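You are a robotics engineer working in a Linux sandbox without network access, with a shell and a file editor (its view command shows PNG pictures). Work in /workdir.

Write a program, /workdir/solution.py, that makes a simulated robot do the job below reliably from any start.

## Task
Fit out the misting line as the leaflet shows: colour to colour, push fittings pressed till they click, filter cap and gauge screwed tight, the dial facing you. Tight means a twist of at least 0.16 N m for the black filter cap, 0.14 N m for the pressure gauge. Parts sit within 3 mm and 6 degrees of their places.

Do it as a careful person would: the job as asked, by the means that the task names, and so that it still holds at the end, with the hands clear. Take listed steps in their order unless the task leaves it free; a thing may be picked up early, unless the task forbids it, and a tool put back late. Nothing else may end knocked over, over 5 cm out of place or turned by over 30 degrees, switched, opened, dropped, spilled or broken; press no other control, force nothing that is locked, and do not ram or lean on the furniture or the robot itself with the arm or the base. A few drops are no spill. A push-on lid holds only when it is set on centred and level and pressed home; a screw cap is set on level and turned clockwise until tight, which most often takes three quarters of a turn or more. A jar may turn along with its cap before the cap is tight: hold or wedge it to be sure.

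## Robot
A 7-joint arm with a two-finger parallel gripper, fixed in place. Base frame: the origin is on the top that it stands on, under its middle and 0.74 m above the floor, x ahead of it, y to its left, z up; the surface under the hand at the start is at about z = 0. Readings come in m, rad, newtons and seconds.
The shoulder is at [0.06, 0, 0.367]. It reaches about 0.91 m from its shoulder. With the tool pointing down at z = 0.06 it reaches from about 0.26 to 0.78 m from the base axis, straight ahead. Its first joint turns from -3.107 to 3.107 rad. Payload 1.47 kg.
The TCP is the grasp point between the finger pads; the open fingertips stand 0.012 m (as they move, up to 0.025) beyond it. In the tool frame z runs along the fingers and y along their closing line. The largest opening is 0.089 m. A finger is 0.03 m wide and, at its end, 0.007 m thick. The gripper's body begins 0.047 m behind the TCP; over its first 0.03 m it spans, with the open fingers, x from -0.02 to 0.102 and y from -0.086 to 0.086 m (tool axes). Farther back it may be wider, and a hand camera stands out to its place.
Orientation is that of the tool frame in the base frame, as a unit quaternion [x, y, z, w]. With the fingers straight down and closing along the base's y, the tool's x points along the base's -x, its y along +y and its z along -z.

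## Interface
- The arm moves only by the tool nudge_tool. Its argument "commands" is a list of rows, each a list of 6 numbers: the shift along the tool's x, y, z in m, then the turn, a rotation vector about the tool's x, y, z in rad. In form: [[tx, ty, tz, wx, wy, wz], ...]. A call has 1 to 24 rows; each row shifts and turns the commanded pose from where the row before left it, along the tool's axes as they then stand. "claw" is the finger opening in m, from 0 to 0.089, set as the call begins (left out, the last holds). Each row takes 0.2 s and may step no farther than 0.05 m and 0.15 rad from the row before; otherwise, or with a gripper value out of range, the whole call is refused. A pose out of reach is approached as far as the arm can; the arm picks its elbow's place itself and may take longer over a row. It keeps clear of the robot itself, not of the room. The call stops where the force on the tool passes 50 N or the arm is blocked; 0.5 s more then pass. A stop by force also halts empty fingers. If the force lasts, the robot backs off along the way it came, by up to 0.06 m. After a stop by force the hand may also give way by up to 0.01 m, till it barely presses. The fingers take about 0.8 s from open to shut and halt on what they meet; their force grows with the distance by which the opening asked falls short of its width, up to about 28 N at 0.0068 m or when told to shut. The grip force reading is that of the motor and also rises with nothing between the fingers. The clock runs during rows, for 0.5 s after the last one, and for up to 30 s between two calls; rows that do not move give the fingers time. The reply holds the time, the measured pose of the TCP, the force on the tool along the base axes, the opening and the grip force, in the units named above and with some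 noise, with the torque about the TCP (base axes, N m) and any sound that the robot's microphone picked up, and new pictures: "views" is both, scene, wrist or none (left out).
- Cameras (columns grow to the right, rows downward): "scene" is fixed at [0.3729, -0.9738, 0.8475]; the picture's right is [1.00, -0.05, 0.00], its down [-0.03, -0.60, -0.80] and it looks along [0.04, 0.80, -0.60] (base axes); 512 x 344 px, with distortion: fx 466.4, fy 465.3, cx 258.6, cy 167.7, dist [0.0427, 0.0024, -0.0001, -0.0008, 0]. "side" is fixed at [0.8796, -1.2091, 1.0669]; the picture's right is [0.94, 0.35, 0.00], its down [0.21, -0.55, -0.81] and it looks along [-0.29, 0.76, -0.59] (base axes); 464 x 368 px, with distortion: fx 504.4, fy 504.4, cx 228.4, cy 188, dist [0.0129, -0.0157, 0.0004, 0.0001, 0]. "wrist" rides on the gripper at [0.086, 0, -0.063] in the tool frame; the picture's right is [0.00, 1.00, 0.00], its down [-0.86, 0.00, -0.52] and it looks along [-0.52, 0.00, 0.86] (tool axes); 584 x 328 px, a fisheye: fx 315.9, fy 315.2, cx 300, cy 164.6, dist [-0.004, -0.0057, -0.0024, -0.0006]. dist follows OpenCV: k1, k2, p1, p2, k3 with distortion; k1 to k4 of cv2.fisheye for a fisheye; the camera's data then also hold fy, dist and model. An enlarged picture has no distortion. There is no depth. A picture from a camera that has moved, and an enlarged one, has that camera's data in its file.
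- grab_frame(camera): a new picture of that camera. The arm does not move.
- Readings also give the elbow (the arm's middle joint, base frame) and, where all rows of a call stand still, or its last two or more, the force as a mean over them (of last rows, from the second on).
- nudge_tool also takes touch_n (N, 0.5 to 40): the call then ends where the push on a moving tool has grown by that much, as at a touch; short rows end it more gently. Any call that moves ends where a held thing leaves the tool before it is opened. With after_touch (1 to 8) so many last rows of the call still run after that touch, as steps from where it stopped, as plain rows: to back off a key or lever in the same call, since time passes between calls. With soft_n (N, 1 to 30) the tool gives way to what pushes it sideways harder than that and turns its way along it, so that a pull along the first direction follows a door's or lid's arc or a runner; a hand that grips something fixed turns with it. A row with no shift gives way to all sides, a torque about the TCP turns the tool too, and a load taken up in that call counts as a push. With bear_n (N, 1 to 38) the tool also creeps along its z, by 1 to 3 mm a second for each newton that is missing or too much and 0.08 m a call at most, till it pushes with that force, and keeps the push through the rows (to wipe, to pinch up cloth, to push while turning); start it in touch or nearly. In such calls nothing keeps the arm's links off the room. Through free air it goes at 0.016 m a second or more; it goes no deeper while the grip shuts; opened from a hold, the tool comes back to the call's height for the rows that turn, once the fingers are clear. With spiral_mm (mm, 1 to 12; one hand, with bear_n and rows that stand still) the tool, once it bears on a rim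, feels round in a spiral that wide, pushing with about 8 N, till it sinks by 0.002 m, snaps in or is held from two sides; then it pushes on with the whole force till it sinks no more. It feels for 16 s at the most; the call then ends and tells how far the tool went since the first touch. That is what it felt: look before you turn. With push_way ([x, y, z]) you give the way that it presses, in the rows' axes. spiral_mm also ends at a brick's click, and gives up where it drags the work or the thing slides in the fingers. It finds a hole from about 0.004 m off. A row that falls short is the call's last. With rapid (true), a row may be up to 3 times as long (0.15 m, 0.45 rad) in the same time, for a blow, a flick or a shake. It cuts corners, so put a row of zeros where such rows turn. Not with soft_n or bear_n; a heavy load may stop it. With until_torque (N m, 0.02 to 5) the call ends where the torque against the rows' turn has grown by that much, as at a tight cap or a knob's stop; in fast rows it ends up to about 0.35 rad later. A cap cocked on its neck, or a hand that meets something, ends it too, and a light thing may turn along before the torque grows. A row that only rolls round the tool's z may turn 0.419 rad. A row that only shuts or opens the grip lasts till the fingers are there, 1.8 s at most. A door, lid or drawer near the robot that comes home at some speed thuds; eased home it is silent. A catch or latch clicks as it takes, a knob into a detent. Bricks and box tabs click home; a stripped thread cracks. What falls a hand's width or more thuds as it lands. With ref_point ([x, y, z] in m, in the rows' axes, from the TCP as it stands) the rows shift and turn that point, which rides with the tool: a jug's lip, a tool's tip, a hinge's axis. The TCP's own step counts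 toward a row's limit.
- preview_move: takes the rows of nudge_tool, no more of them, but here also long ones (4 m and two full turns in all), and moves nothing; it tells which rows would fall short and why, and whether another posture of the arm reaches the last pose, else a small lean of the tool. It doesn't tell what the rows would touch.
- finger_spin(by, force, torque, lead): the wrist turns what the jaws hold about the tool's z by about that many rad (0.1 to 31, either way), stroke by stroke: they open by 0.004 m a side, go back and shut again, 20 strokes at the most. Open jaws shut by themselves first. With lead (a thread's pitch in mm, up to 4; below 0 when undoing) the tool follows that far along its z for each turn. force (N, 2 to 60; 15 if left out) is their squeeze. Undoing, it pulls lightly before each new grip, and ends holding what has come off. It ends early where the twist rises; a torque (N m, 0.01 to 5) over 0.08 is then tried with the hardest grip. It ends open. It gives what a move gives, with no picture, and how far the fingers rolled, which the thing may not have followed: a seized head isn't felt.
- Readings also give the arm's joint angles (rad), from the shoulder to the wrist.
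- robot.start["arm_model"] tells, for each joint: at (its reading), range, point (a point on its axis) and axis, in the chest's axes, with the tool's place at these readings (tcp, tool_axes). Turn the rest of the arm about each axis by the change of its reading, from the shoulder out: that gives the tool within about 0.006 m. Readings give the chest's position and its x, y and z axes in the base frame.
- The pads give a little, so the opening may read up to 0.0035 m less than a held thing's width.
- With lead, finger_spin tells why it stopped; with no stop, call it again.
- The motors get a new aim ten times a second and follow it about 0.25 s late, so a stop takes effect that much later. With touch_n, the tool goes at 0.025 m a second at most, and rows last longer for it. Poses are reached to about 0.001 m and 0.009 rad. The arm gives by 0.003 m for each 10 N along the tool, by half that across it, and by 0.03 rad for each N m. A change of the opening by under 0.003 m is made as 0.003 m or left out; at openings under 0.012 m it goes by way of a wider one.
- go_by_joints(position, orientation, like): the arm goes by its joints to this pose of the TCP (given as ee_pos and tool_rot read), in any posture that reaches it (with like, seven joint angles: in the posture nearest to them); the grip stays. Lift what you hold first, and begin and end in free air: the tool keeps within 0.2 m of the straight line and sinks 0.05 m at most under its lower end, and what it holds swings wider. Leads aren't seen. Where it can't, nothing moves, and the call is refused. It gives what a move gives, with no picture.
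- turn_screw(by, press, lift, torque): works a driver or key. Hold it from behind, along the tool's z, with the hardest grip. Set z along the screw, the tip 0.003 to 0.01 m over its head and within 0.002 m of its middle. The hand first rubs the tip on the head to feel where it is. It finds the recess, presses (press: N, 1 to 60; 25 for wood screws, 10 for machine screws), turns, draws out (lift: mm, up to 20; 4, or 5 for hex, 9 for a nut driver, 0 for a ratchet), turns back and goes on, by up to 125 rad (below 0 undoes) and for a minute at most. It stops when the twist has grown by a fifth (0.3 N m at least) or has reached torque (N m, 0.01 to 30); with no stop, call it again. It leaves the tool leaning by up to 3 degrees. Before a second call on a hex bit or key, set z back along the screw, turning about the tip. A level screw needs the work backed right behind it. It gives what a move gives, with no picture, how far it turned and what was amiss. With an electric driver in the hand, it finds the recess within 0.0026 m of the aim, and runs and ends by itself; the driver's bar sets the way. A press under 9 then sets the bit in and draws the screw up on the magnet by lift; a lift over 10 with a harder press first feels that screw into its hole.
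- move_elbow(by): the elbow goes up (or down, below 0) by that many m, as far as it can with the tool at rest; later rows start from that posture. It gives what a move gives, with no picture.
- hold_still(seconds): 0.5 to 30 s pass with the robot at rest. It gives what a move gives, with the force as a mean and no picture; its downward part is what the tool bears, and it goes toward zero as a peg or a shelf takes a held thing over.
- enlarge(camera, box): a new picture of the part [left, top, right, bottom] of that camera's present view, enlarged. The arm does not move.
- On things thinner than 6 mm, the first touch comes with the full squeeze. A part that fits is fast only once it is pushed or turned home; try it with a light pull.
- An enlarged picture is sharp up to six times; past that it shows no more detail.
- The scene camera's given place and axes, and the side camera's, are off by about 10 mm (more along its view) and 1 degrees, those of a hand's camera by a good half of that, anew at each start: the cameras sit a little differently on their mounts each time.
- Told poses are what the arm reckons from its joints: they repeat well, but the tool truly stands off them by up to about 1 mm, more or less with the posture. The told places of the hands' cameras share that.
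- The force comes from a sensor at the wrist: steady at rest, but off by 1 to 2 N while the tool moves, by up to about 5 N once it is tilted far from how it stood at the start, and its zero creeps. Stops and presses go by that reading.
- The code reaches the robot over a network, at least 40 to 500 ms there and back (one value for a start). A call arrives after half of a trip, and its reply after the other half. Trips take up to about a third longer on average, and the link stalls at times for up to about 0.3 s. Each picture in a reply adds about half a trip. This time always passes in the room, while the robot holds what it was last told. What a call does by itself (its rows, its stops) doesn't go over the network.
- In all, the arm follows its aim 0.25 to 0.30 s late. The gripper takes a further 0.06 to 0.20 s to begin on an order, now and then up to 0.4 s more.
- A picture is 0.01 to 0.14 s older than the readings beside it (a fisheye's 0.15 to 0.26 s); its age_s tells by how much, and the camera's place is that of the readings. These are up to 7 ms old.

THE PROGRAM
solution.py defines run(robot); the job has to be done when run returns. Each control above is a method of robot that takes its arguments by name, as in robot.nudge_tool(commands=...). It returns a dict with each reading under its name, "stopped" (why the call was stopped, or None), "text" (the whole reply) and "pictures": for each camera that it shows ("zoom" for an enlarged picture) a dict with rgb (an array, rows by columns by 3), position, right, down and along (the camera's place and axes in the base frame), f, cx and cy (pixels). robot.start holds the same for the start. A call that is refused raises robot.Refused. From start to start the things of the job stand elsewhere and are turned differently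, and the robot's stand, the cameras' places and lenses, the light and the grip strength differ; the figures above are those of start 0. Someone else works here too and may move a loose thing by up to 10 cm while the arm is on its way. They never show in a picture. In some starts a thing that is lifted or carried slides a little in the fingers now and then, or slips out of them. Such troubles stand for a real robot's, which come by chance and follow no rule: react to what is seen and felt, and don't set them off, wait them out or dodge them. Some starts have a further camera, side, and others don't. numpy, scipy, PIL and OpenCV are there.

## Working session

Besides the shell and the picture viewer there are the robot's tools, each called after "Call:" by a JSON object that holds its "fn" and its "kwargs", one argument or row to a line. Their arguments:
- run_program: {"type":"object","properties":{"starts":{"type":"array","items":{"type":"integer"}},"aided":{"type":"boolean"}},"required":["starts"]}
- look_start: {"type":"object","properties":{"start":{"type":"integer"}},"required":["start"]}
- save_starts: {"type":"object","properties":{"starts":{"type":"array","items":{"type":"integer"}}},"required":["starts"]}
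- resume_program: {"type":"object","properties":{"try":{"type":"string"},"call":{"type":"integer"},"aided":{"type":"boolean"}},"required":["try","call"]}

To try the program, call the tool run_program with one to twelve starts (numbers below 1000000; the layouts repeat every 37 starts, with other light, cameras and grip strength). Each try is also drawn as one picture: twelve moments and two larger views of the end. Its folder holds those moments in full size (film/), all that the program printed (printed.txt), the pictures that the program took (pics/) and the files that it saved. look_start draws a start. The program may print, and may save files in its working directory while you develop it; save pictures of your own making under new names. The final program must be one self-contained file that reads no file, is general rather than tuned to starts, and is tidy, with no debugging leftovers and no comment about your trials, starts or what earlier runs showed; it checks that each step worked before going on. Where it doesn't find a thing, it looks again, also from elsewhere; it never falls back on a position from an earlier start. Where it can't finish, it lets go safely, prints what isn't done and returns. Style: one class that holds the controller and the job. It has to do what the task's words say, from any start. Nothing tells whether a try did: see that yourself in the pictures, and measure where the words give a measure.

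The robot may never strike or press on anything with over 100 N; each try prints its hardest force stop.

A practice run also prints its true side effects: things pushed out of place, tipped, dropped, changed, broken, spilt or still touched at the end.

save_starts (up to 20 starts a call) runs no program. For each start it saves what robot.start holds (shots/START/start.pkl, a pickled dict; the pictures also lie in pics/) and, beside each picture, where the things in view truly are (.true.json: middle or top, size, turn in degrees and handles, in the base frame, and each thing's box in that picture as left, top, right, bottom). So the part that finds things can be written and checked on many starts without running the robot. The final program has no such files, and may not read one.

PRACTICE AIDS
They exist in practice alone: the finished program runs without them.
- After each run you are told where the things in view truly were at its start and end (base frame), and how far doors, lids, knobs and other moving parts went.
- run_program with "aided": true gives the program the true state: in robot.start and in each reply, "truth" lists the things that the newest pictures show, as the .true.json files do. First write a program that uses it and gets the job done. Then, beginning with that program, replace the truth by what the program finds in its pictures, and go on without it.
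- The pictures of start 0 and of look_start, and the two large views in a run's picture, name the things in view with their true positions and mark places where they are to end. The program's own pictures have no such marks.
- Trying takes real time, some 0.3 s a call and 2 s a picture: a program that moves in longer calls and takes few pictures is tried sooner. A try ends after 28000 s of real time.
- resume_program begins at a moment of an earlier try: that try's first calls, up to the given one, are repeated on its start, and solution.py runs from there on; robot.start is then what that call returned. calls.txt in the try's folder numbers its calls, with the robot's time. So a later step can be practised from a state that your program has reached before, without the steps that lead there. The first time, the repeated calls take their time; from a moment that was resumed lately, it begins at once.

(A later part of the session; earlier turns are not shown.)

```bash
cd /workdir && ls && wc -l src/*.py && cat src/g_fitter.py | sed -n 1,520p
```

```text
__pycache__
build.sh
bun.py
cal0.pkl
cal1.pkl
cal2.pkl
ck.py
core.py
dev.py
devrun.py
dv.py
ed.py
ex.py
hi.py
k0.py
lv.py
mont.py
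pics
runs
sc0.pkl
shots
solution.py
src
src_025
start0
t1.py
t10.py
t11.py
t12.py
t13.py
t14.py
t15.py
t16.py
t17.py
t18.py
t19.py
t2.py
t20.py
t21.py
t3.py
t4.py
t5.py
t6.py
t7.py
t8.py
t9.py
tq.py
tr.py
v
viz.py
  105 src/a_head.py
  147 src/b_solids.py
  174 src/c_models.py
  351 src/d_vision.py
  151 src/e_robot.py
  154 src/f_grasps.py
  830 src/g_fitter.py
 1912 total
# ---------------------------------------------------------------- the job

HOVER, WIDE = 0.05, 0.064
TIGHT = 0.3
STILL = [0.0] * 6
SURVEY = [0.06 * EAST + 0.42 * heading(angle) for angle in (0.7, 0, -0.7)]
# Where the camera looks for loose parts, in the line's frame, and from how high.
LOOKOUTS = [(x, y, height) for height in (0.5, 0.35) for y in (0.05, -0.17) for x in (-0.25, 0.25, 0)]
# For calibration: the first of three ports in view, from how far, at what lean and from which side.
SIGHTINGS = [(3, 0.5, 0, 0), (0, 0.22, 0, 0), (2, 0.26, 0.5, 0), (4, 0.26, 0.6, -np.pi / 2), (0, 0.26, 0.6, np.pi / 2),
             (2, 0.26, 0.6, np.pi), (3, 0.22, 0, np.pi), (3, 0.5, 0, np.pi)]
# How far a thing may be off its guessed pose: three shifts and three turns.
LEVEL = [3 * MM, 3 * MM, 0, 0, 0, 0]
UPRIGHT = [2 * MM, 2 * MM, 0.7 * MM, 0, 0, 0]
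RESTING = [3 * MM, 3 * MM, 0.3 * MM, 0.01, 0.01, 0.2]
LEANING = [3 * MM, 3 * MM, 3 * MM, 0.12, 0.12, 0.2]
STANDING = [2 * MM, 2 * MM, MM, 0.02, 0.02, 0.2]
PINCHED = [2 * MM, 0.5 * MM, 2 * MM, 0.02, 0.08, 0.02]


def slab(height):
    return [block((-2000, -2000, 0), (2000, 2000, height / MM), step=2000)]


def floats(values):
    return [float(value) for value in values]


class Fitter:
    """Drives the robot, keeps what is known of the bench and fits the parts. Mishaps are RuntimeErrors."""

    def __init__(self, robot):
        self.robot = robot
        self.held, self.clicks = None, 0
        self.read(robot.start)
        self.lens = make_view(robot.start["pictures"]["wrist"])
        self.mount = inverse(self.tool) @ self.lens.told
        self.correction, self.balance = np.eye(4), 1
        self.line = self.leaflet = None
        self.fixed, self.board, self.holder = [], [], []
        self.unseen = slab(0.28)
        self.places = {}
        self.fitted = []
        self.last_seen, self.mishaps, self.failed_grasps, self.wound = None, 0, [], False
        self.dial_allowance = 0.07
        self.chance = np.random.default_rng(0)

    def things(self, *without):
        """The solids of all that is known to stand on the bench, but for the named parts."""
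        return self.fixed + self.board + self.holder + self.solids(set(self.places) - set(without))

    def solids(self, names):
        return [solid for name in sorted(names) for solid in placed(SHAPES[name], self.places[name])]

    def note_line(self, line):
        self.line, self.board = line, placed(BOARD, line)
        self.fixed = placed(PIPE + CLAMPS + SURROUNDS, line) + placed(LEAFLET, self.leaflet)
        self.places.update({name: line @ shift(x * MM, 0, 0) for name, x in PORTS.items()})

    # ------------------------------------------------------------ moving

    def read(self, reply):
        self.tool = pose(Rotation.from_quat(reply["tool_rot"]).as_matrix(), reply["ee_pos"])
        self.joints, self.opening = np.array(reply["joint angles"]), reply["opening"]
        self.wrench = np.r_[reply.get("mean force", reply["wrist_force"]), reply["ft_torque"]]
        self.short = any(key.startswith("out of reach") for key in reply)
        self.clicks += any(sound in str(reply.get("heard")) for sound in ("snap", "click"))
        if self.held and self.opening < 2 * MM:
            self.held, self.last_seen = None, self.tool[:3, 3]
            raise RuntimeError("it has slipped out of the fingers")
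        return reply["stopped"]

    def nudge(self, rows, **options):
        return self.read(self.robot.nudge_tool(commands=[floats(row) for row in rows], **options))

    def claw(self, opening):
        for _ in range(3):
            if not self.nudge([STILL], claw=float(opening)) and self.opening > opening - 3.5 * MM:
                return

    def glide(self, target, pace=0.03, **options):
        """Move in a straight line, by pace each row; returns why the move was stopped, if it was."""
        step = twist(inverse(self.tool) @ target)
        count = int(max(np.linalg.norm(step[:3]) / pace, np.linalg.norm(step[3:]) / 0.12)) + 1
        rows = [np.r_[step[:3] @ turn(step[3:] * k / count)[:3, :3], step[3:]] / count for k in range(count)] + [STILL]
        for first in range(0, len(rows), 24):
            stopped = self.nudge(rows[first:first + 24], **options)
            if stopped:
                return stopped

    def approach(self, target, point=np.zeros(3), gain=1.0, **options):
        """Move through free air to bring a point of the tool to where target puts it. Returns what it misses by."""
        miss = carry(target, point) - carry(self.tool, point)
        # A joint overshoots whenever it reverses, so the slightest turns are left out.
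        aligned = np.linalg.norm(twist(inverse(self.tool) @ target)[3:]) < 0.012
        if self.glide(shift(gain * miss) @ self.tool if aligned else target, **options):
            raise RuntimeError("the hand met something")
        return np.linalg.norm(carry(target, point) - carry(self.tool, point))

    def settle(self, target, within=0.6 * MM, **options):
        miss = np.linalg.norm(target[:3, 3] - self.tool[:3, 3])
        for _ in range(3):
            miss = self.approach(target, gain=0.5 if miss < 1.5 * MM else 1, **options)
            if miss < within:
                return
        if miss > within + 2 * MM:
            raise RuntimeError("a pose is out of reach")

    def rise(self, height, **options):
        return self.glide(shift(0, 0, height) @ self.tool, **options)

    def gaps(self, joints, obstacles):
        """How far the arm, the hand and its load keep off things in each of these postures."""
        points = hand_points(round(min(self.opening, FULL_OPENING) / MM))[0][::3]
        if self.held:
            points = np.vstack([points, carry(self.held.frame, hull_points(SHAPES[self.held.name])[::9])])
        hand = distance(obstacles + STAND + POST + BENCH, carry_each(tool_frames(joints), points), 0.03)
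        return np.minimum(hand.min(1), arm_gaps(joints, obstacles) + 0.01)

    def overhead(self, frame, joints):
        """The lowest pose straight above frame from which the arm can swing clear of loose things, and its joints."""
        frames = np.array([shift(0, 0, height) @ frame for height in np.arange(0, 0.27, 0.02)])
        angles, miss = moved_joints(joints, frames)
        things = self.things() + self.unseen
        reached = np.logical_and.accumulate(np.r_[True, ((miss < 1e-3) & np.isfinite(strain(angles, things)))[1:]])
        clear = self.gaps(angles[reached], things + slab(0.125)) > 0.022
        index = clear.argmax() if clear.any() else reached.sum() - 1
        return frames[index], angles[index]

    def route(self, first, last, detour):
        """Postures between which the joints can run evenly with nothing in the way."""
        for height in (0.125, 0.07, 0.0):
            things = self.things() + self.unseen + slab(height)
            need = min(0.02, self.gaps(np.array([first, last]), things).min() - 0.003)
            for attempt in range(detour, 150 if need > 0.008 or not height else 0):
                vias = first + np.linspace(0, 1, 2 + min(attempt, 1 + attempt % 2))[1:-1, None] * (last - first)
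                if attempt % 4 == 3:
                    vias = np.array([first, last])
                    vias[:, [1, 3]] += self.chance.uniform(0, min(attempt / 40, 1)) * ([0, 1.5] - vias[:, [1, 3]])
                elif attempt:
                    vias += self.chance.normal(0, min(attempt / 100, 0.7), vias.shape)
                    raised = shift(0, 0, self.chance.uniform(0, 0.25)) @ tool_frames(vias)
                    vias = np.clip(solve_joints(raised, vias, 4, 0)[0], *(JOINT_RANGES.T + [[0.15], [-0.15]]))
                path = np.vstack([first, vias, last])
                if all(self.gaps(np.vstack([np.linspace(a, b, 2 + int(abs(b - a).max() / pitch))
                                            for a, b in zip(path, path[1:])]), things).min() > need
                       for pitch in (0.4, 0.05)):
                    return path
        raise RuntimeError("no free way for the arm")

    def travel(self, frame, joints):
        """Rise, swing over to above frame and come down to it."""
        above, _ = self.overhead(self.tool, self.joints)
        if above[2, 3] > self.tool[2, 3] + MM:
            self.glide(above)
        last = self.overhead(frame, joints)[1]
        for detour in (0, 20, 30, 40):
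            path = self.route(self.joints, last, detour)
            try:
                for a, b in zip(path, path[1:]):
                    for angles in np.linspace(a, b, 2 + int(abs(b - a).max() / 0.8))[1:]:
                        self.swing(angles)
            except self.robot.Refused:
                continue
            return self.settle(frame, 2 * MM)
        raise RuntimeError("the arm refuses the way")

    def swing(self, joints, splits=3):
        """Go to a posture by the joints, in shorter steps if the robot refuses."""
        frame = tool_frames(joints)[0]
        quaternion = Rotation.from_matrix(frame[:3, :3]).as_quat()
        try:
            reply = self.robot.go_by_joints(position=floats(frame[:3, 3]), orientation=floats(quaternion),
                                            like=floats(joints))
        except self.robot.Refused:
            if not splits:
                raise
            self.swing((self.joints + joints) / 2, splits - 1)
            return self.swing(joints, splits - 1)
        if self.read(reply):
            raise RuntimeError("the arm was stopped on its way")

    # ------------------------------------------------------------ looking

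    def view_of(self, picture):
        view = make_view(picture, self.correction, self.balance)
        view.tool = view.told @ inverse(self.mount)
        view.hand = placed(hand_shape(round(min(self.opening, FULL_OPENING) / MM))[:-2], view.tool)
        return view

    def wide(self):
        view = self.view_of(self.robot.grab_frame(camera="wrist")["pictures"]["wrist"])
        load = placed(SHAPES[self.held.name], view.tool @ self.held.frame) if self.held else []
        view.hidden = covered(view, view.hand + load)
        return view

    def lens_at(self, tool):
        return SimpleNamespace(**{**vars(self.lens), "frame": tool @ self.mount @ self.correction})

    def zoom(self, point, half):
        """An enlarged view of what lies within half of a point, or None if the camera doesn't see the point."""
        lens = self.lens_at(self.tool)
        pixel, size = project(lens, point), np.array(lens.rgb.shape[1::-1])
        if not framed(lens, pixel):
            return None
        side = int(np.clip(2 * half * pixels_per_metre(lens, point), 80, size[1]))
        corner = np.clip(pixel - side / 2, 0, size - side).astype(int)
        box = [int(edge) for edge in (*corner, *(corner + side))]
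        return self.view_of(self.robot.enlarge(camera="wrist", box=box)["pictures"]["zoom"])

    def look_at(self, point, reach, lean=0.0, sides=None, without=()):
        """Bring the camera to reach from a point, leaning from the vertical towards the best of sides."""
        sides = spaced(0, 2 * np.pi, 0.4) if sides is None else sides
        cameras = [aimed(-np.cos(lean) * UP - np.sin(lean) * heading(side), heading(side - np.pi / 2), point)
                   for side in sides]
        frames = np.array([camera @ shift(0, 0, -reach) @ inverse(self.mount) for camera in cameras])
        things = self.things() + self.unseen
        joints, cost = postures(frames, things, self.joints)
        cost += 0.1 * abs(joints - self.joints).sum(1)
        cost += [2 * ~in_sight(point[None] + 0.01 * UP, (frame @ self.mount)[:3, 3], self.things(*without))[0]
                 for frame in frames]
        cost[self.gaps(joints, things) < 0.025] = np.inf
        for k in np.argsort(cost)[:min(3, np.isfinite(cost).sum())]:
            with suppress(RuntimeError):
                self.travel(frames[k], joints[k])
                return True
        return False

    def survey(self):
        """Find the line and the leaflet from high up."""
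        views = []
        for point in sorted(SURVEY, key=lambda p: p[1] * -np.sign(self.tool[1, 3])) + [
                0.06 * EAST + r * heading(angle) for r in (0.5, 0.3) for angle in (-1.1, -0.35, 0.35, 1.1)]:
            if self.look_at(point, 0.55, sides=bearing(point - 0.06 * EAST) + np.array([0, np.pi])):
                views.append(self.wide())
            if len(views) >= len(SURVEY):
                self.balance = white_balance([view.rgb for view in views])
                for view in views:
                    view.balance, view.cache = self.balance, {}
                line = find_line(views)
                if line is not None:
                    self.leaflet, self.unseen = find_leaflet(views, line), slab(0.12)
                    return self.note_line(line)
        raise RuntimeError("the line is not to be seen")

    def calibrate(self):
        """Find how the camera truly sits on the hand, and the line's exact pose, by sighting the ports all round."""
        shots, away = [], bearing(self.line[:3, 1])
        for first, reach, lean, side in SIGHTINGS:
            names = list(PORTS)[first:first + 3]
            middle = top_of(names[1], self.places[names[1]])
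            if self.look_at(middle, reach, lean, away + side + np.linspace(-0.9, 0.9, 7), names):
                view = self.zoom(middle, 0.095)
                shots += [(view, name) for name in names]
        for radius in (0.016, 0.003):
            sightings = []
            for view, name in shots:
                view.frame = view.told @ self.correction
                fit = best_fit(SHAPES[name], [self.places[name]], view, self.things(name) + view.hand, radius, LEVEL)
                if fit.merit > 0.55:
                    point = top_of(name, shift(PORTS[name] * MM, 0, 0))
                    sightings.append((view, point, project(view, top_of(name, fit.frame))))
            if len(sightings) < 9:
                raise RuntimeError("the ports are not to be made out")
            self.correction, line = camera_correction(sightings, self.line)
            self.note_line(line)

    def resting_fit(self, name, view, pixel, radius):
        """The best fit among all the ways in which a part can rest with its middle near a pixel."""
        def amend(frame):
            spot, rest = project(view, carry(frame, middle)), frame
            for _ in range(3):
                move = on_level(view, spot, carry(rest, middle)[2]) - carry(frame, middle)
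                rest = settled(name, shift(move * [1, 1, 0]) @ frame, self.board + self.holder)
            if distance(walls, carry(rest, hull_points(SHAPES[name])[::7]), MM).min() > -4 * MM:
                return rest

        middle, walls = middle_of(name), self.fixed + self.solids(list(PORTS) + self.fitted)
        guesses = [shift(on_level(view, pixel, carry(frame, middle)[2]) - carry(frame, middle)) @ frame
                   for frame in rest_poses(name)]
        spread = LEANING if name == "gauge" else RESTING
        return best_fit(SHAPES[name], guesses, view, walls + view.hand, radius, spread, amend=amend)

    def measure(self, name):
        """Correct a loose part's pose from an enlarged view. Returns the view, or None if the part isn't there."""
        frame = self.places[name]
        view = self.zoom(centre_of(name, frame), length_of(name) / 2 + 0.018)
        if view:
            fit = best_fit(SHAPES[name], [frame], view, self.things(name) + view.hand, 0.008, RESTING)
            if fit.merit < 0.82:
                rival = self.resting_fit(name, view, project(view, carry(frame, middle_of(name))), 0.014)
                fit = rival if rival.rank > fit.rank + 0.04 else fit
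            if fit.merit > 0.5:
                self.places[name] = like(name, fit.frame, frame)
                return view

    def leans(self, name):
        """Whether a loose part may rest on something other than the bench."""
        frame = self.places[name]
        gap = distance(self.things(name), carry(frame, hull_points(SHAPES[name])[::3]), 2 * MM).min()
        return gap < 2 * MM and not in_holder(name, frame)

    def examine(self, name):
        """Measure a loose part from two sides, for it may lie askew."""
        views, sides = [], spaced(0, 2 * np.pi, 0.4)
        for _ in range(2):
            if self.look_at(centre_of(name, self.places[name]), 0.24, 0.45, sides, [name]):
                views.append(self.measure(name))
                sides = sides[np.cos(sides - bearing(-(self.tool @ self.mount)[:3, 2])) < 0.1]
        if views and not any(views):
            self.lose(name, "it is not where it was")
        if len(views) > 1 and all(views):
            frame, sights = self.places[name], [(view, self.things(name) + view.hand) for view in views]
            fitted, _ = refine(SHAPES[name], frame, sights, LEANING, shift(centre_of(name, frame)))
            self.places[name] = like(name, fitted, frame)

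    def lose(self, name, reason):
        """Forget where a part is, so that it will be looked for."""
        if name in self.fitted:
            self.fitted.remove(name)
        self.last_seen = centre_of(name, self.places.pop(name))
        raise RuntimeError(reason)

    def scan(self):
        """From where the camera is, forget loose parts that are gone and pick out those that are missing."""
        view = self.wide()
        loose = [name for name in PARTS if name not in self.fitted and not (self.held and self.held.name == name)]
        for name in [name for name in loose if name in self.places]:
            frame, screens = self.places[name], self.things(name) + view.hand + STAND
            points = carry(frame, hull_points(SHAPES[name])[::25])
            shown = framed(view, project(view, points), 10) & in_sight(points, view.frame[:3, 3], screens)
            if shown.mean() > 0.7 and np.linalg.norm(points[0] - view.frame[:3, 3]) < 0.33 and (
                    slide_search(SHAPES[name], frame, view, screens, 3 * MM)[0] < 0.45 and not self.measure(name)):
                del self.places[name]
        for paint in dict.fromkeys(PARTS[name].paint for name in loose if name not in self.places):
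            names = [name for name in loose if PARTS[name].paint == paint]
            pixels = spots(view, paint, 0.045 if paint == "black" else 0.022, self.explained(view))
            points = on_level(view, pixels, 0.02)
            near = (abs(carry(inverse(self.line), points)[:, :2]) < [0.6, 0.42]).all(1) & (points[:, 0] > -0.08)
            for pixel in pixels[near & framed(view, pixels, 12)][:len(names) + 2]:
                if any(name not in self.places for name in names) and not self.explained(view)[pixel[1], pixel[0]]:
                    self.identify(names, view, pixel)

    def explained(self, view):
        """The mask of the pixels that show known things other than wood."""
        solids = [solid for solid in self.things() if solid.section is not None or 0.03 < solid.bounds[1, 2] < 1]
        return covered(view, solids + STAND + POST) | view.hidden

    def identify(self, names, wide, pixel):
        """See which of the named parts shows at a pixel of a wide view, and note its pose."""
        point = on_level(wide, pixel, 0.02)
        view = self.zoom(point, 0.065)
        fits = {name: self.resting_fit(name, view, project(view, point), 0.025) for name in names if view}
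        name = max(fits, key=lambda name: fits[name].rank, default=None)
        if name and fits[name].merit > (0.75 if name in self.places else 0.55):
            self.places[name] = fits[name].frame
            self.note_holder()

    def note_holder(self):
        """The holder lies under the risers for as long as two of them stand in it."""
        standing = [(50 * MM * offset, self.places[name][:3, 3]) for offset, name in
                    ((-1, "green riser"), (0, "blue riser"), (1, "yellow riser"))
                    if name in self.places and name not in self.fitted and self.places[name][2, 2] > 0.9]
        if len(standing) > 1:
            (near, first), (far, last) = standing[0], standing[-1]
            if abs(np.linalg.norm(last - first) - (far - near)) < 6 * MM:
                self.holder = placed(HOLDER, level_pose(*first[:2], bearing(last - first)) @ shift(-near, 0, 0))

    def search(self, names, near=None):
        """Look from one place after another until the named parts are found. Returns whether they are."""
        points = [(carry(self.line, [x, y, 0]), height) for x, y, height in LOOKOUTS]
        for point, height in ([] if near is None else [(near * [1, 1, 0], 0.35)]) + points:
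            if self.look_at(point, height):
                self.scan()
            if all(name in self.places for name in names):
                return True
        return False

    # ------------------------------------------------------------ carrying

    def seat(self, name, above=0.0):
        return self.line @ shift(0, 0, above) @ PARTS[name].seat

    def bench_table(self, name, grasps, poses):
        return stances(name, grasps, poses, self.things(name), BENCH, self.joints, HOVER)

    def line_table(self, name, grasps):
        part = PARTS[name]
        return stances(name, grasps, spun(self.seat(name, part.rest)), self.things(name, part.base),
                       self.solids([part.base]), self.joints, part.travel + 0.02)

    def resting_places(self, name):
        """Some of the ways in which a part can rest on a free spot of the bench."""
        points = carry(self.line, [(x, y, 0.01) for x in spaced(-0.1, 0.4, 0.03) for y in spaced(-0.17, 0.14, 0.03)])
        room = distance(self.things(name) + STAND, points, 0.13) - 0.2 * abs(np.linalg.norm(points, axis=1) - 0.5)
        rests = rest_poses(name)
        rests = [frame for frame in rests if frame[2, 2] > 0.9 and frame[2, 3] < MM] + rests[::1 + len(rests) // 8]
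        return [shift(points[room.argmax()] * [1, 1, 0]) @ frame for frame in rests]

    def layovers(self, name, onward):
        """Resting poses on a free spot of the bench, each with the cost of going on to the line from there."""
        grasps, poses = grasps_of(name), []
        for rest in self.resting_places(name):
            cost, _ = cheapest(grasps, self.bench_table(name, grasps, twins(name, rest)), onward, patience=10)
            poses += [(frame, min(cost, 15) + extra) for frame, extra in twins(name, rest)]
        return poses

    def fetch(self, name):
        """Pick a part up, by way of a layover if it can't go straight to its place."""
        if name == "gauge" or self.mishaps or self.leans(name):
            self.examine(name)
        grasps = [SimpleNamespace(**{**vars(grasp), "cost": grasp.cost + self.failed_grasps.count(grasp.family)})
                  for grasp in grasps_of(name)]
        source, target = self.bench_table(name, grasps, twins(name, self.places[name])), self.line_table(name, grasps)
        cost, g = cheapest(grasps, source, target)
        if cost > 6:
            poses = self.layovers(name, target)
            detour, h = cheapest(grasps, source, self.bench_table(name, grasps, poses))
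            if detour - 3 < cost:
                self.pick(name, grasps[h], source, h)
                return self.put_down(poses)
        if g is not None:
            return self.pick(name, grasps[g], source, g)
        if self.mishaps:
            self.sweep(name)
        raise RuntimeError("there is no room for the fingers")

    def sweep(self, name):
        """Slide a part out into the open with the shut fingertips."""
        things, frame = self.things(name) + STAND, self.places[name]
        frames, ways, cost = sweeps(carry(frame, hull_points(SHAPES[name])[::5]), things)
        if len(frames):
            joints, effort = postures(frames, things, self.joints)
            k = np.argmin(cost + effort)
            if np.isfinite(effort[k]):
                self.travel(shift(0, 0, HOVER) @ frames[k], joints[k])
                self.claw(0)
                self.settle(frames[k], MM, touch_n=6)
                self.glide(shift(ways[k]) @ frames[k], touch_n=15)
                self.rise(HOVER, touch_n=8)
                self.lose(name, "it had to be slid out into the open")

    def pick(self, name, grasp, table, g):
        """Take a part with a planned grasp and lift it."""
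        p = table.best(g)[1]
        relative = inverse(self.places[name]) @ table.frames[g, p]
        before, self.last_seen = self.places[name], centre_of(name, self.places[name])
        self.claw(grasp.opening)
        self.travel(shift(0, 0, HOVER) @ table.frames[g, p], table.joints[g, p])
        self.scan()
        if name in self.places and not self.measure(name):
            del self.places[name]
        if name not in self.places or (abs(twist(inverse(before) @ self.places[name])) > [0.01] * 3 + [0.2] * 3).any():
            raise RuntimeError("it is not where it was")
        frame = self.places[name] @ relative
        self.failed_grasps.append(grasp.family)
        if hand_gaps(frame[None], grasp.opening, self.things(name))[0] < 0:
            raise RuntimeError("there is no room for the fingers")
        self.settle(shift(0, 0, 0.03) @ frame, MM, touch_n=6)
        self.settle(frame, 0.5 * MM, touch_n=6)
        self.claw(0)
        del self.places[name]
        if abs(self.opening - grasp.width) > 4 * MM:
            self.claw(grasp.opening)
            raise RuntimeError("the grip has failed")
        self.held = SimpleNamespace(name=name, frame=inverse(relative), width=self.opening, opening=grasp.opening,
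                                    misses=0, drift=np.zeros(3))
        if self.rise(0.03, touch_n=15):
            raise RuntimeError("it is caught")
        self.failed_grasps.pop()
        self.inspect()

    def inspect(self):
        """Measure how the held part sits in the fingers."""
        held = self.held
        view = self.zoom(centre_of(held.name, self.tool @ held.frame), length_of(held.name) / 2 + 0.012)
        pinch = (finger_tip(held.width) - 8 * MM) * UP
        for swings, radius in (([0], 3 * MM), (np.arange(-1.5, 1.6, 0.12), 0.015)):
            if view:
                fit = best_fit(SHAPES[held.name], [view.tool @ about(pinch, a * NORTH) @ held.frame for a in swings],
                               view, view.hand, radius, PINCHED, view.tool)
                if fit.merit > 0.5:
                    held.frame = like(held.name, inverse(view.tool) @ fit.frame, held.frame)
                    return

    def grasp(self):
        held = self.held
        return SimpleNamespace(frame=inverse(held.frame), width=held.width, opening=held.opening, family=0)

    def bring(self, table, hover):
        """Carry the held part to above the best pose of a table. Returns that pose, or None if there is none."""
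        p = table.best(0)[1]
        if p is not None:
            self.travel(shift(0, 0, hover) @ table.frames[0, p], table.joints[0, p])
            return table.frames[0, p] @ self.held.frame

    def let_go(self):
        held, self.held = self.held, None
        self.places[held.name] = self.tool @ held.frame
        self.claw(held.opening)
        self.rise(0.04, touch_n=8)

    def put_down(self, poses):
        """Set the held part down gently in the best of poses, or let go just above if the fingers stand out past it."""
        for height in (0, 5 * MM, 12 * MM):
            raised = [(shift(0, 0, height) @ frame, cost) for frame, cost in poses]
            goal = self.bring(self.bench_table(self.held.name, [self.grasp()], raised), HOVER)
            if goal is not None:
                self.inspect()
                self.settle(shift(0, 0, 3 * MM) @ goal @ inverse(self.held.frame), MM, touch_n=5)
                for _ in range(3):
                    if self.rise(-1.5 * MM, touch_n=2):
                        break
                return self.let_go()
        raise RuntimeError("there is no place to put it down")

    def sight_base(self, name):
        """How far the part's base stands from its noted place as the hand now reckons, measured from two sides."""
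        base = PARTS[name].base
        shape, frame, others = SHAPES[base], self.places[base], self.things(base)
```

```bash
cd /workdir && cat src/g_fitter.py | sed -n 520,830p
```

```text
        shape, frame, others = SHAPES[base], self.places[base], self.things(base)
        points, spot = carry(frame, hull_points(shape)), top_of(base, frame)
        points = points[points[:, 2] > spot[2] - 0.012][::4]
        options, sights = [], []
        for offset in [np.zeros(3)] + [0.025 * heading(angle) for angle in spaced(0, 2 * np.pi, 0.8)]:
            tool = shift(offset) @ self.tool
            lens, load = self.lens_at(tool), placed(SHAPES[name], tool @ self.held.frame)
            screens = others + load + placed(hand_shape(round(self.held.width / MM)), tool)[:-2]
            shown = in_sight(points, lens.frame[:3, 3], screens) & framed(lens, project(lens, points), 10)
            joints, miss = moved_joints(self.joints, tool[None])
            if not offset.any() or (miss[0] < 1e-3 and self.gaps(joints, self.things())[0] > 6 * MM):
                options.append((shown.mean(), unit(lens.frame[:3, 3] - spot), tool))
        pair = max(itertools.combinations(options, 2), default=options,
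                   key=lambda two: np.sqrt(two[0][0] * two[1][0]) * (0.3 + angle_between(two[0][1], two[1][1])))
        for _, _, tool in pair:
            self.settle(tool, 3 * MM)
            view = self.zoom(spot - 5 * MM * UP, shape[0].half[0] + 0.012)
            if view:
                screens = others + placed(SHAPES[name], view.tool @ self.held.frame) + view.hand
                fit = best_fit(shape, [frame], view, screens, 4 * MM, UPRIGHT, np.eye(4))
                if fit.merit > 0.5:
                    frame, sights = fit.frame, sights + [(view, screens)]
        if len(sights) > 1:
            frame, _ = refine(shape, frame, sights, UPRIGHT)
        return top_of(base, frame) - spot

    def present(self, name):
        """Hold the part true just over its base. Returns False if the grip doesn't allow that."""
        part, held = PARTS[name], self.held
        goal = self.bring(self.line_table(name, [self.grasp()]), part.travel - part.rest + 0.02)
        if goal is None:
            return False
        held.drift = self.sight_base(name)
        entry = pose(goal[:3, :3], self.seat(name, part.travel)[:3, 3] + held.drift)
        for height, look in ((18, False), (11, True), (7, True), (4, False), (1.5, False)):
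            if look:
                self.inspect()
            self.approach(shift(0, 0, height * MM) @ entry @ inverse(held.frame), held.frame[:3, 3], touch_n=5)
        return True

    # ------------------------------------------------------------ fitting

    def proud(self, name):
        """How far a part, held or standing on its base, is above its seat."""
        frame = shift(-self.held.drift) @ self.tool @ self.held.frame if self.held else self.places[name]
        return frame[2, 3] - self.seat(name)[2, 3]

    def push(self, most, depth):
        """Push straight down, giving way sideways, until a click, a force of most or that depth; then ease off."""
        self.nudge([STILL] * 2)
        zero, clicks, deepest, free = self.wrench[:3], self.clicks, self.tool[2, 3] - depth, 3
        for _ in range(60):
            force = self.wrench[:3] - zero
            if force[2] > most or self.clicks > clicks or self.tool[2, 3] < deepest + MM:
                break
            free = free + 1 if np.linalg.norm(force) < 1.2 else 0
            if free > 3:
                self.rise(deepest - self.tool[2, 3], pace=1.5 * MM, touch_n=2)
                free = 0
            else:
                self.step(np.r_[0.15 * force[:2], -1])
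        height = self.tool[2, 3]
        self.step((self.wrench[:3] - zero) * [0.15, 0.15, 0.28])
        return height

    def step(self, millimetres):
        """Shift the hand's aim along the base axes, and wait for a steady force."""
        self.nudge([np.r_[MM * millimetres @ self.tool[:3, :3], 0, 0, 0], STILL, STILL])

    def set_in(self, name):
        """Start the held part on its base and let go of it. After two misses it is put down for a new grip."""
        part, held = PARTS[name], self.held
        held.misses += 1
        if held.misses > 2 or not self.present(name):
            return self.put_down(self.layovers(name, self.line_table(name, grasps_of(name))))
        self.clicks = 0
        self.push(7, self.proud(name) + 3 * MM)
        if self.proud(name) > part.rest + 2.5 * MM:
            self.nudge([STILL] * 3, bear_n=14 if part.snaps else 9, spiral_mm=2, push_way=floats(-self.tool[2, :3]))
        proud = self.proud(name)
        if not -2.5 * MM < proud < (part.travel - 4 * MM if part.snaps else part.rest + 2.5 * MM):
            self.rise(part.travel + 0.015)
            raise RuntimeError("it doesn't go in")
        self.let_go()
        self.note_seated(name, proud)
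        self.fitted.append(name)

    def note_seated(self, name, proud):
        self.places[name] = aimed(UP, self.places[name][:3, 0], self.seat(name, proud)[:3, 3])

    def over(self, name, height, x_axis):
        """The pose of the hand pointing down along a part's axis, at a height over its seat."""
        return aimed(-UP, x_axis, self.seat(name, height)[:3, 3])

    def turning_range(self, name, joints):
        """The span of the last joint, about its angle in joints, over which the open hand turns freely round a part."""
        rows, things = np.tile(joints, (59, 1)), self.things(name, PARTS[name].base)
        rows[:, 6] = angles = np.linspace(-2.9, 2.9, 59)
        frames = tool_frames(rows)
        blocked = angles[(hand_gaps(frames, WIDE, STAND + POST) < 0.005) | (hand_gaps(frames, WIDE, things, 2 * MM) < 0)
                         | (arm_gaps(rows, things) < 0.01)]
        below, above = blocked[blocked < joints[6]], blocked[blocked >= joints[6]]
        return np.array([below.max(initial=-3) + 0.1, above.min(initial=3) - 0.1])

    def hover(self, name, height, opening, angles):
        """Bring the hand over a part on its base, turned to the best of angles; an open hand needs room to turn."""
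        frames = np.array([self.over(name, height, heading(angle)) for angle in angles])
        things = self.things(name, PARTS[name].base)
        joints, cost = postures(frames, things, self.joints)
        gaps = hand_gaps(frames, opening, things + STAND, 0.03)
        cost += np.where(gaps > 0, 3 * ramp(gaps, 0.03, 0), np.inf)
        for k in np.flatnonzero(np.isfinite(cost)) if opening else ():
            cost[k] += 4 * ramp(np.ptp(self.turning_range(name, joints[k])), 3.5, 1.5) ** 2
        if np.isinf(cost.min()):
            raise RuntimeError("the hand can't get over it")
        self.travel(shift(0, 0, 0.04) @ frames[cost.argmin()], joints[cost.argmin()])
        self.claw(opening)
        self.settle(frames[cost.argmin()], touch_n=6)

    def press(self, name, most):
        """Press on a part with the shut fingertips, and note how high it stands then."""
        home, gap = length_of(name) + finger_tip(0), max(self.proud(name), 0) + 4 * MM
        self.hover(name, home + gap, 0, spaced(0, 2 * np.pi, 0.4))
        proud = self.push(most, gap + 6 * MM) - self.seat(name, home)[2, 3]
        self.note_seated(name, proud)
        self.rise(0.02)
        if proud < -4 * MM:
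            self.lose(name, "it has come off its base")

    def grip_height(self, name):
        return np.clip(self.proud(name), 0, PARTS[name].rest) + middle_of(name)[2] + 0.015

    def grip(self, name):
        """Shut the fingers on the cap or the gauge from above. Returns the twist that is read with no load."""
        self.settle(self.over(name, self.grip_height(name), self.tool[:3, 0]), touch_n=6)
        idle = self.wrench[5]
        self.claw(0)
        if self.opening < 0.014:
            self.lose(name, "it has come off its base")
        return idle

    def regrip(self, name, limit):
        """Open the fingers, turn back towards a limit of the last joint, and grip again; the gauge by whole quarters."""
        step = np.pi / 2 if name == "gauge" else 0.1
        angle = step * int((limit - self.joints[6]) / step)
        if abs(angle) < 0.3:
            raise RuntimeError("the hand has no room to turn")
        count = int(abs(angle) / 0.4) + 1
        self.claw(WIDE)
        self.nudge([[0, 0, 0, 0, 0, angle / count]] * count + [STILL])
        return self.grip(name)

    def roll(self, name, angle, lead, **options):
        """Turn the gripped part slowly, clockwise from above if the angle is positive, and sink by lead each turn."""
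        count, before = int(abs(angle) / 0.1) + 1, self.tool
        row = np.array([0, 0, lead / (2 * np.pi), 0, 0, 1])
        stopped = self.nudge([row * angle / count] * count + [STILL] * 2, **options)
        turned = wrap(bearing(before[:3, 0]) - bearing(self.tool[:3, 0]))
        self.places[name] = self.places[name] @ screw(-row * turned)
        return stopped

    def askew(self):
        """By how much the gauge has to turn clockwise for its dial to face the front."""
        return wrap(bearing(self.places["gauge"][:3, 0]) - bearing(self.line[:3, 1]))

    def sight_dial(self):
        """Hover over the gauge with the camera on its face or back, and note which way it is turned."""
        frame, halves = self.places["gauge"], np.array([0, np.pi])
        self.hover("gauge", self.grip_height("gauge"), WIDE, bearing(frame[:3, 0]) + halves)
        view = self.zoom(carry(frame, middle_of("gauge")), 0.036)
        guesses = [frame @ turn((half + angle) * UP) for half in halves for angle in (-0.3, 0, 0.3)]
        fit = best_fit(SHAPES["gauge"], guesses, view, self.things("gauge") + view.hand, 3 * MM, STANDING, np.eye(4))
        if fit.merit > 0.5:
            self.places["gauge"] = aimed(UP, fit.frame[:3, 0], frame[:3, 3])

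    def loosen(self, name):
        """Turn the gripped part back until its thread lets it be lifted a little."""
        part = PARTS[name]
        for _ in range(30):
            engaged = 2 * np.pi * max(part.rest - self.proud(name), 0) / part.lead
            if engaged < 6 and not self.rise(5 * MM, touch_n=8):
                return self.note_seated(name, part.rest)
            low, high = self.turning_range(name, self.joints)
            if self.joints[6] - low < 0.3:
                self.regrip(name, high)
            self.roll(name, -min(0.4 + engaged, self.joints[6] - low, 2), part.lead)
        raise RuntimeError("its thread doesn't let go")

    def face_dial(self):
        """The gauge comes tight as it stood when its thread caught, so lift it, turn it to the front and set it in."""
        for _ in range(4):
            error = wrap(bearing(self.tool[:3, 0]) - bearing(self.places["gauge"][:3, 0]))
            self.places["gauge"] = self.places["gauge"] @ turn(wrap(4 * error) / 4 * UP)
            self.loosen("gauge")
            span = self.turning_range("gauge", self.joints)
            self.roll("gauge", np.clip(self.askew() - self.dial_allowance, *np.clip(span - self.joints[6], -2, 2)), 0)
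            self.push(4, 0.012)
            error = self.askew() - self.dial_allowance
            if abs(error) < 0.025:
                return
            if min(self.joints[6] - span[0], span[1] - self.joints[6]) < 0.1:
                self.regrip("gauge", span[int(error < 0)])
        raise RuntimeError("the dial can't be turned to the front")

    def screw_in(self, name):
        """Screw a started part in, stroke by stroke, and tighten it in small steps. A second go begins afresh."""
        if name == "gauge":
            self.sight_dial()
        else:
            self.hover(name, self.grip_height(name), WIDE, spaced(0, 2 * np.pi, 0.53))
        try:
            idle, torque, careful, snug = self.grip(name), 0, 0, 0
            if name == "gauge":
                self.face_dial()
            elif self.wound:
                self.loosen(name)
                self.push(4, 0.012)
            self.wound = True
            low, high = self.turning_range(name, self.joints)
            while self.proud(name) > -3 * PARTS[name].lead:
                if high - self.joints[6] < 0.1 or self.short:
                    idle = self.regrip(name, low)
                    low, high = self.turning_range(name, self.joints)
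                if careful > 0:
                    stopped = self.roll(name, 0.04 if torque < 0.2 else 0.015, PARTS[name].lead)
                else:
                    stopped = self.roll(name, min(high - self.joints[6], 2), PARTS[name].lead, until_torque=0.1)
                torque = self.wrench[5] - idle
                careful, snug = 4 if stopped or torque > 0.06 else careful - 1, snug + (torque > 0.2)
                if torque > TIGHT or snug > 25:
                    return
            raise RuntimeError("it doesn't come tight")
        finally:
            self.claw(WIDE)
            self.rise(0.04)

    def fasten(self, name):
        """Make a started part fast, and check that it is home."""
        part = PARTS[name]
        if part.lead:
            self.screw_in(name)
        self.press(name, 44 if part.snaps and not self.clicks else 6)
        if self.proud(name) > 2.2 * MM or (part.snaps and not self.clicks):
            raise RuntimeError("it isn't home")
        self.note_seated(name, 0)
        if name == "gauge":
            self.sight_dial()
            if abs(self.askew()) > 0.1:
                self.dial_allowance -= np.clip(self.askew() / 2, -0.13, 0.13)
                raise RuntimeError("its dial doesn't face the front")

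    def fit(self, name):
        """Take a part from wherever it is to its place, trying again after mishaps. Returns whether it is fast."""
        self.last_seen, self.mishaps, self.failed_grasps, self.wound = None, 0, [], False
        for _ in range(50):
            try:
                if name in self.fitted:
                    self.fasten(name)
                    return True
                if self.held:
                    self.set_in(name)
                elif name in self.places:
                    self.fetch(name)
                elif not self.search([name], self.last_seen):
                    raise RuntimeError("it is not to be seen")
            except (RuntimeError, self.robot.Refused) as mishap:
                print(f"{name}: {mishap}")
                self.mishaps += 1
                if self.mishaps > 11:
                    break
        return False

    def take_stock(self):
        """Find the line, calibrate the camera on it and look for the parts. Returns whether the line was found."""
        for _ in range(3):
            try:
                self.survey()
                self.calibrate()
            except (RuntimeError, self.robot.Refused) as mishap:
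                print(mishap)
                continue
            self.search(list(PARTS))
            self.unseen = []
            return True
        return False

    def withdraw(self):
        """Put down whatever is held and lift the hand clear."""
        with suppress(RuntimeError, self.robot.Refused):
            if self.held:
                name = self.held.name
                self.put_down([twin for rest in self.resting_places(name) for twin in twins(name, rest)])
        with suppress(RuntimeError, self.robot.Refused):
            if self.held:
                self.rise(-self.tool[2, 3], pace=2 * MM, touch_n=3)
                self.let_go()
            self.rise(0.1, touch_n=10)

    def work(self):
        """Fit the parts in their order. Returns the names of those that are not fitted."""
        left = list(PARTS)
        if self.take_stock():
            while left and self.fit(left[0]):
                left.pop(0)
        self.withdraw()
        return left


def run(robot):
    left = Fitter(robot).work()
    print("Not fitted: " + ", ".join(left) if left else "The misting line is fitted out.")
```

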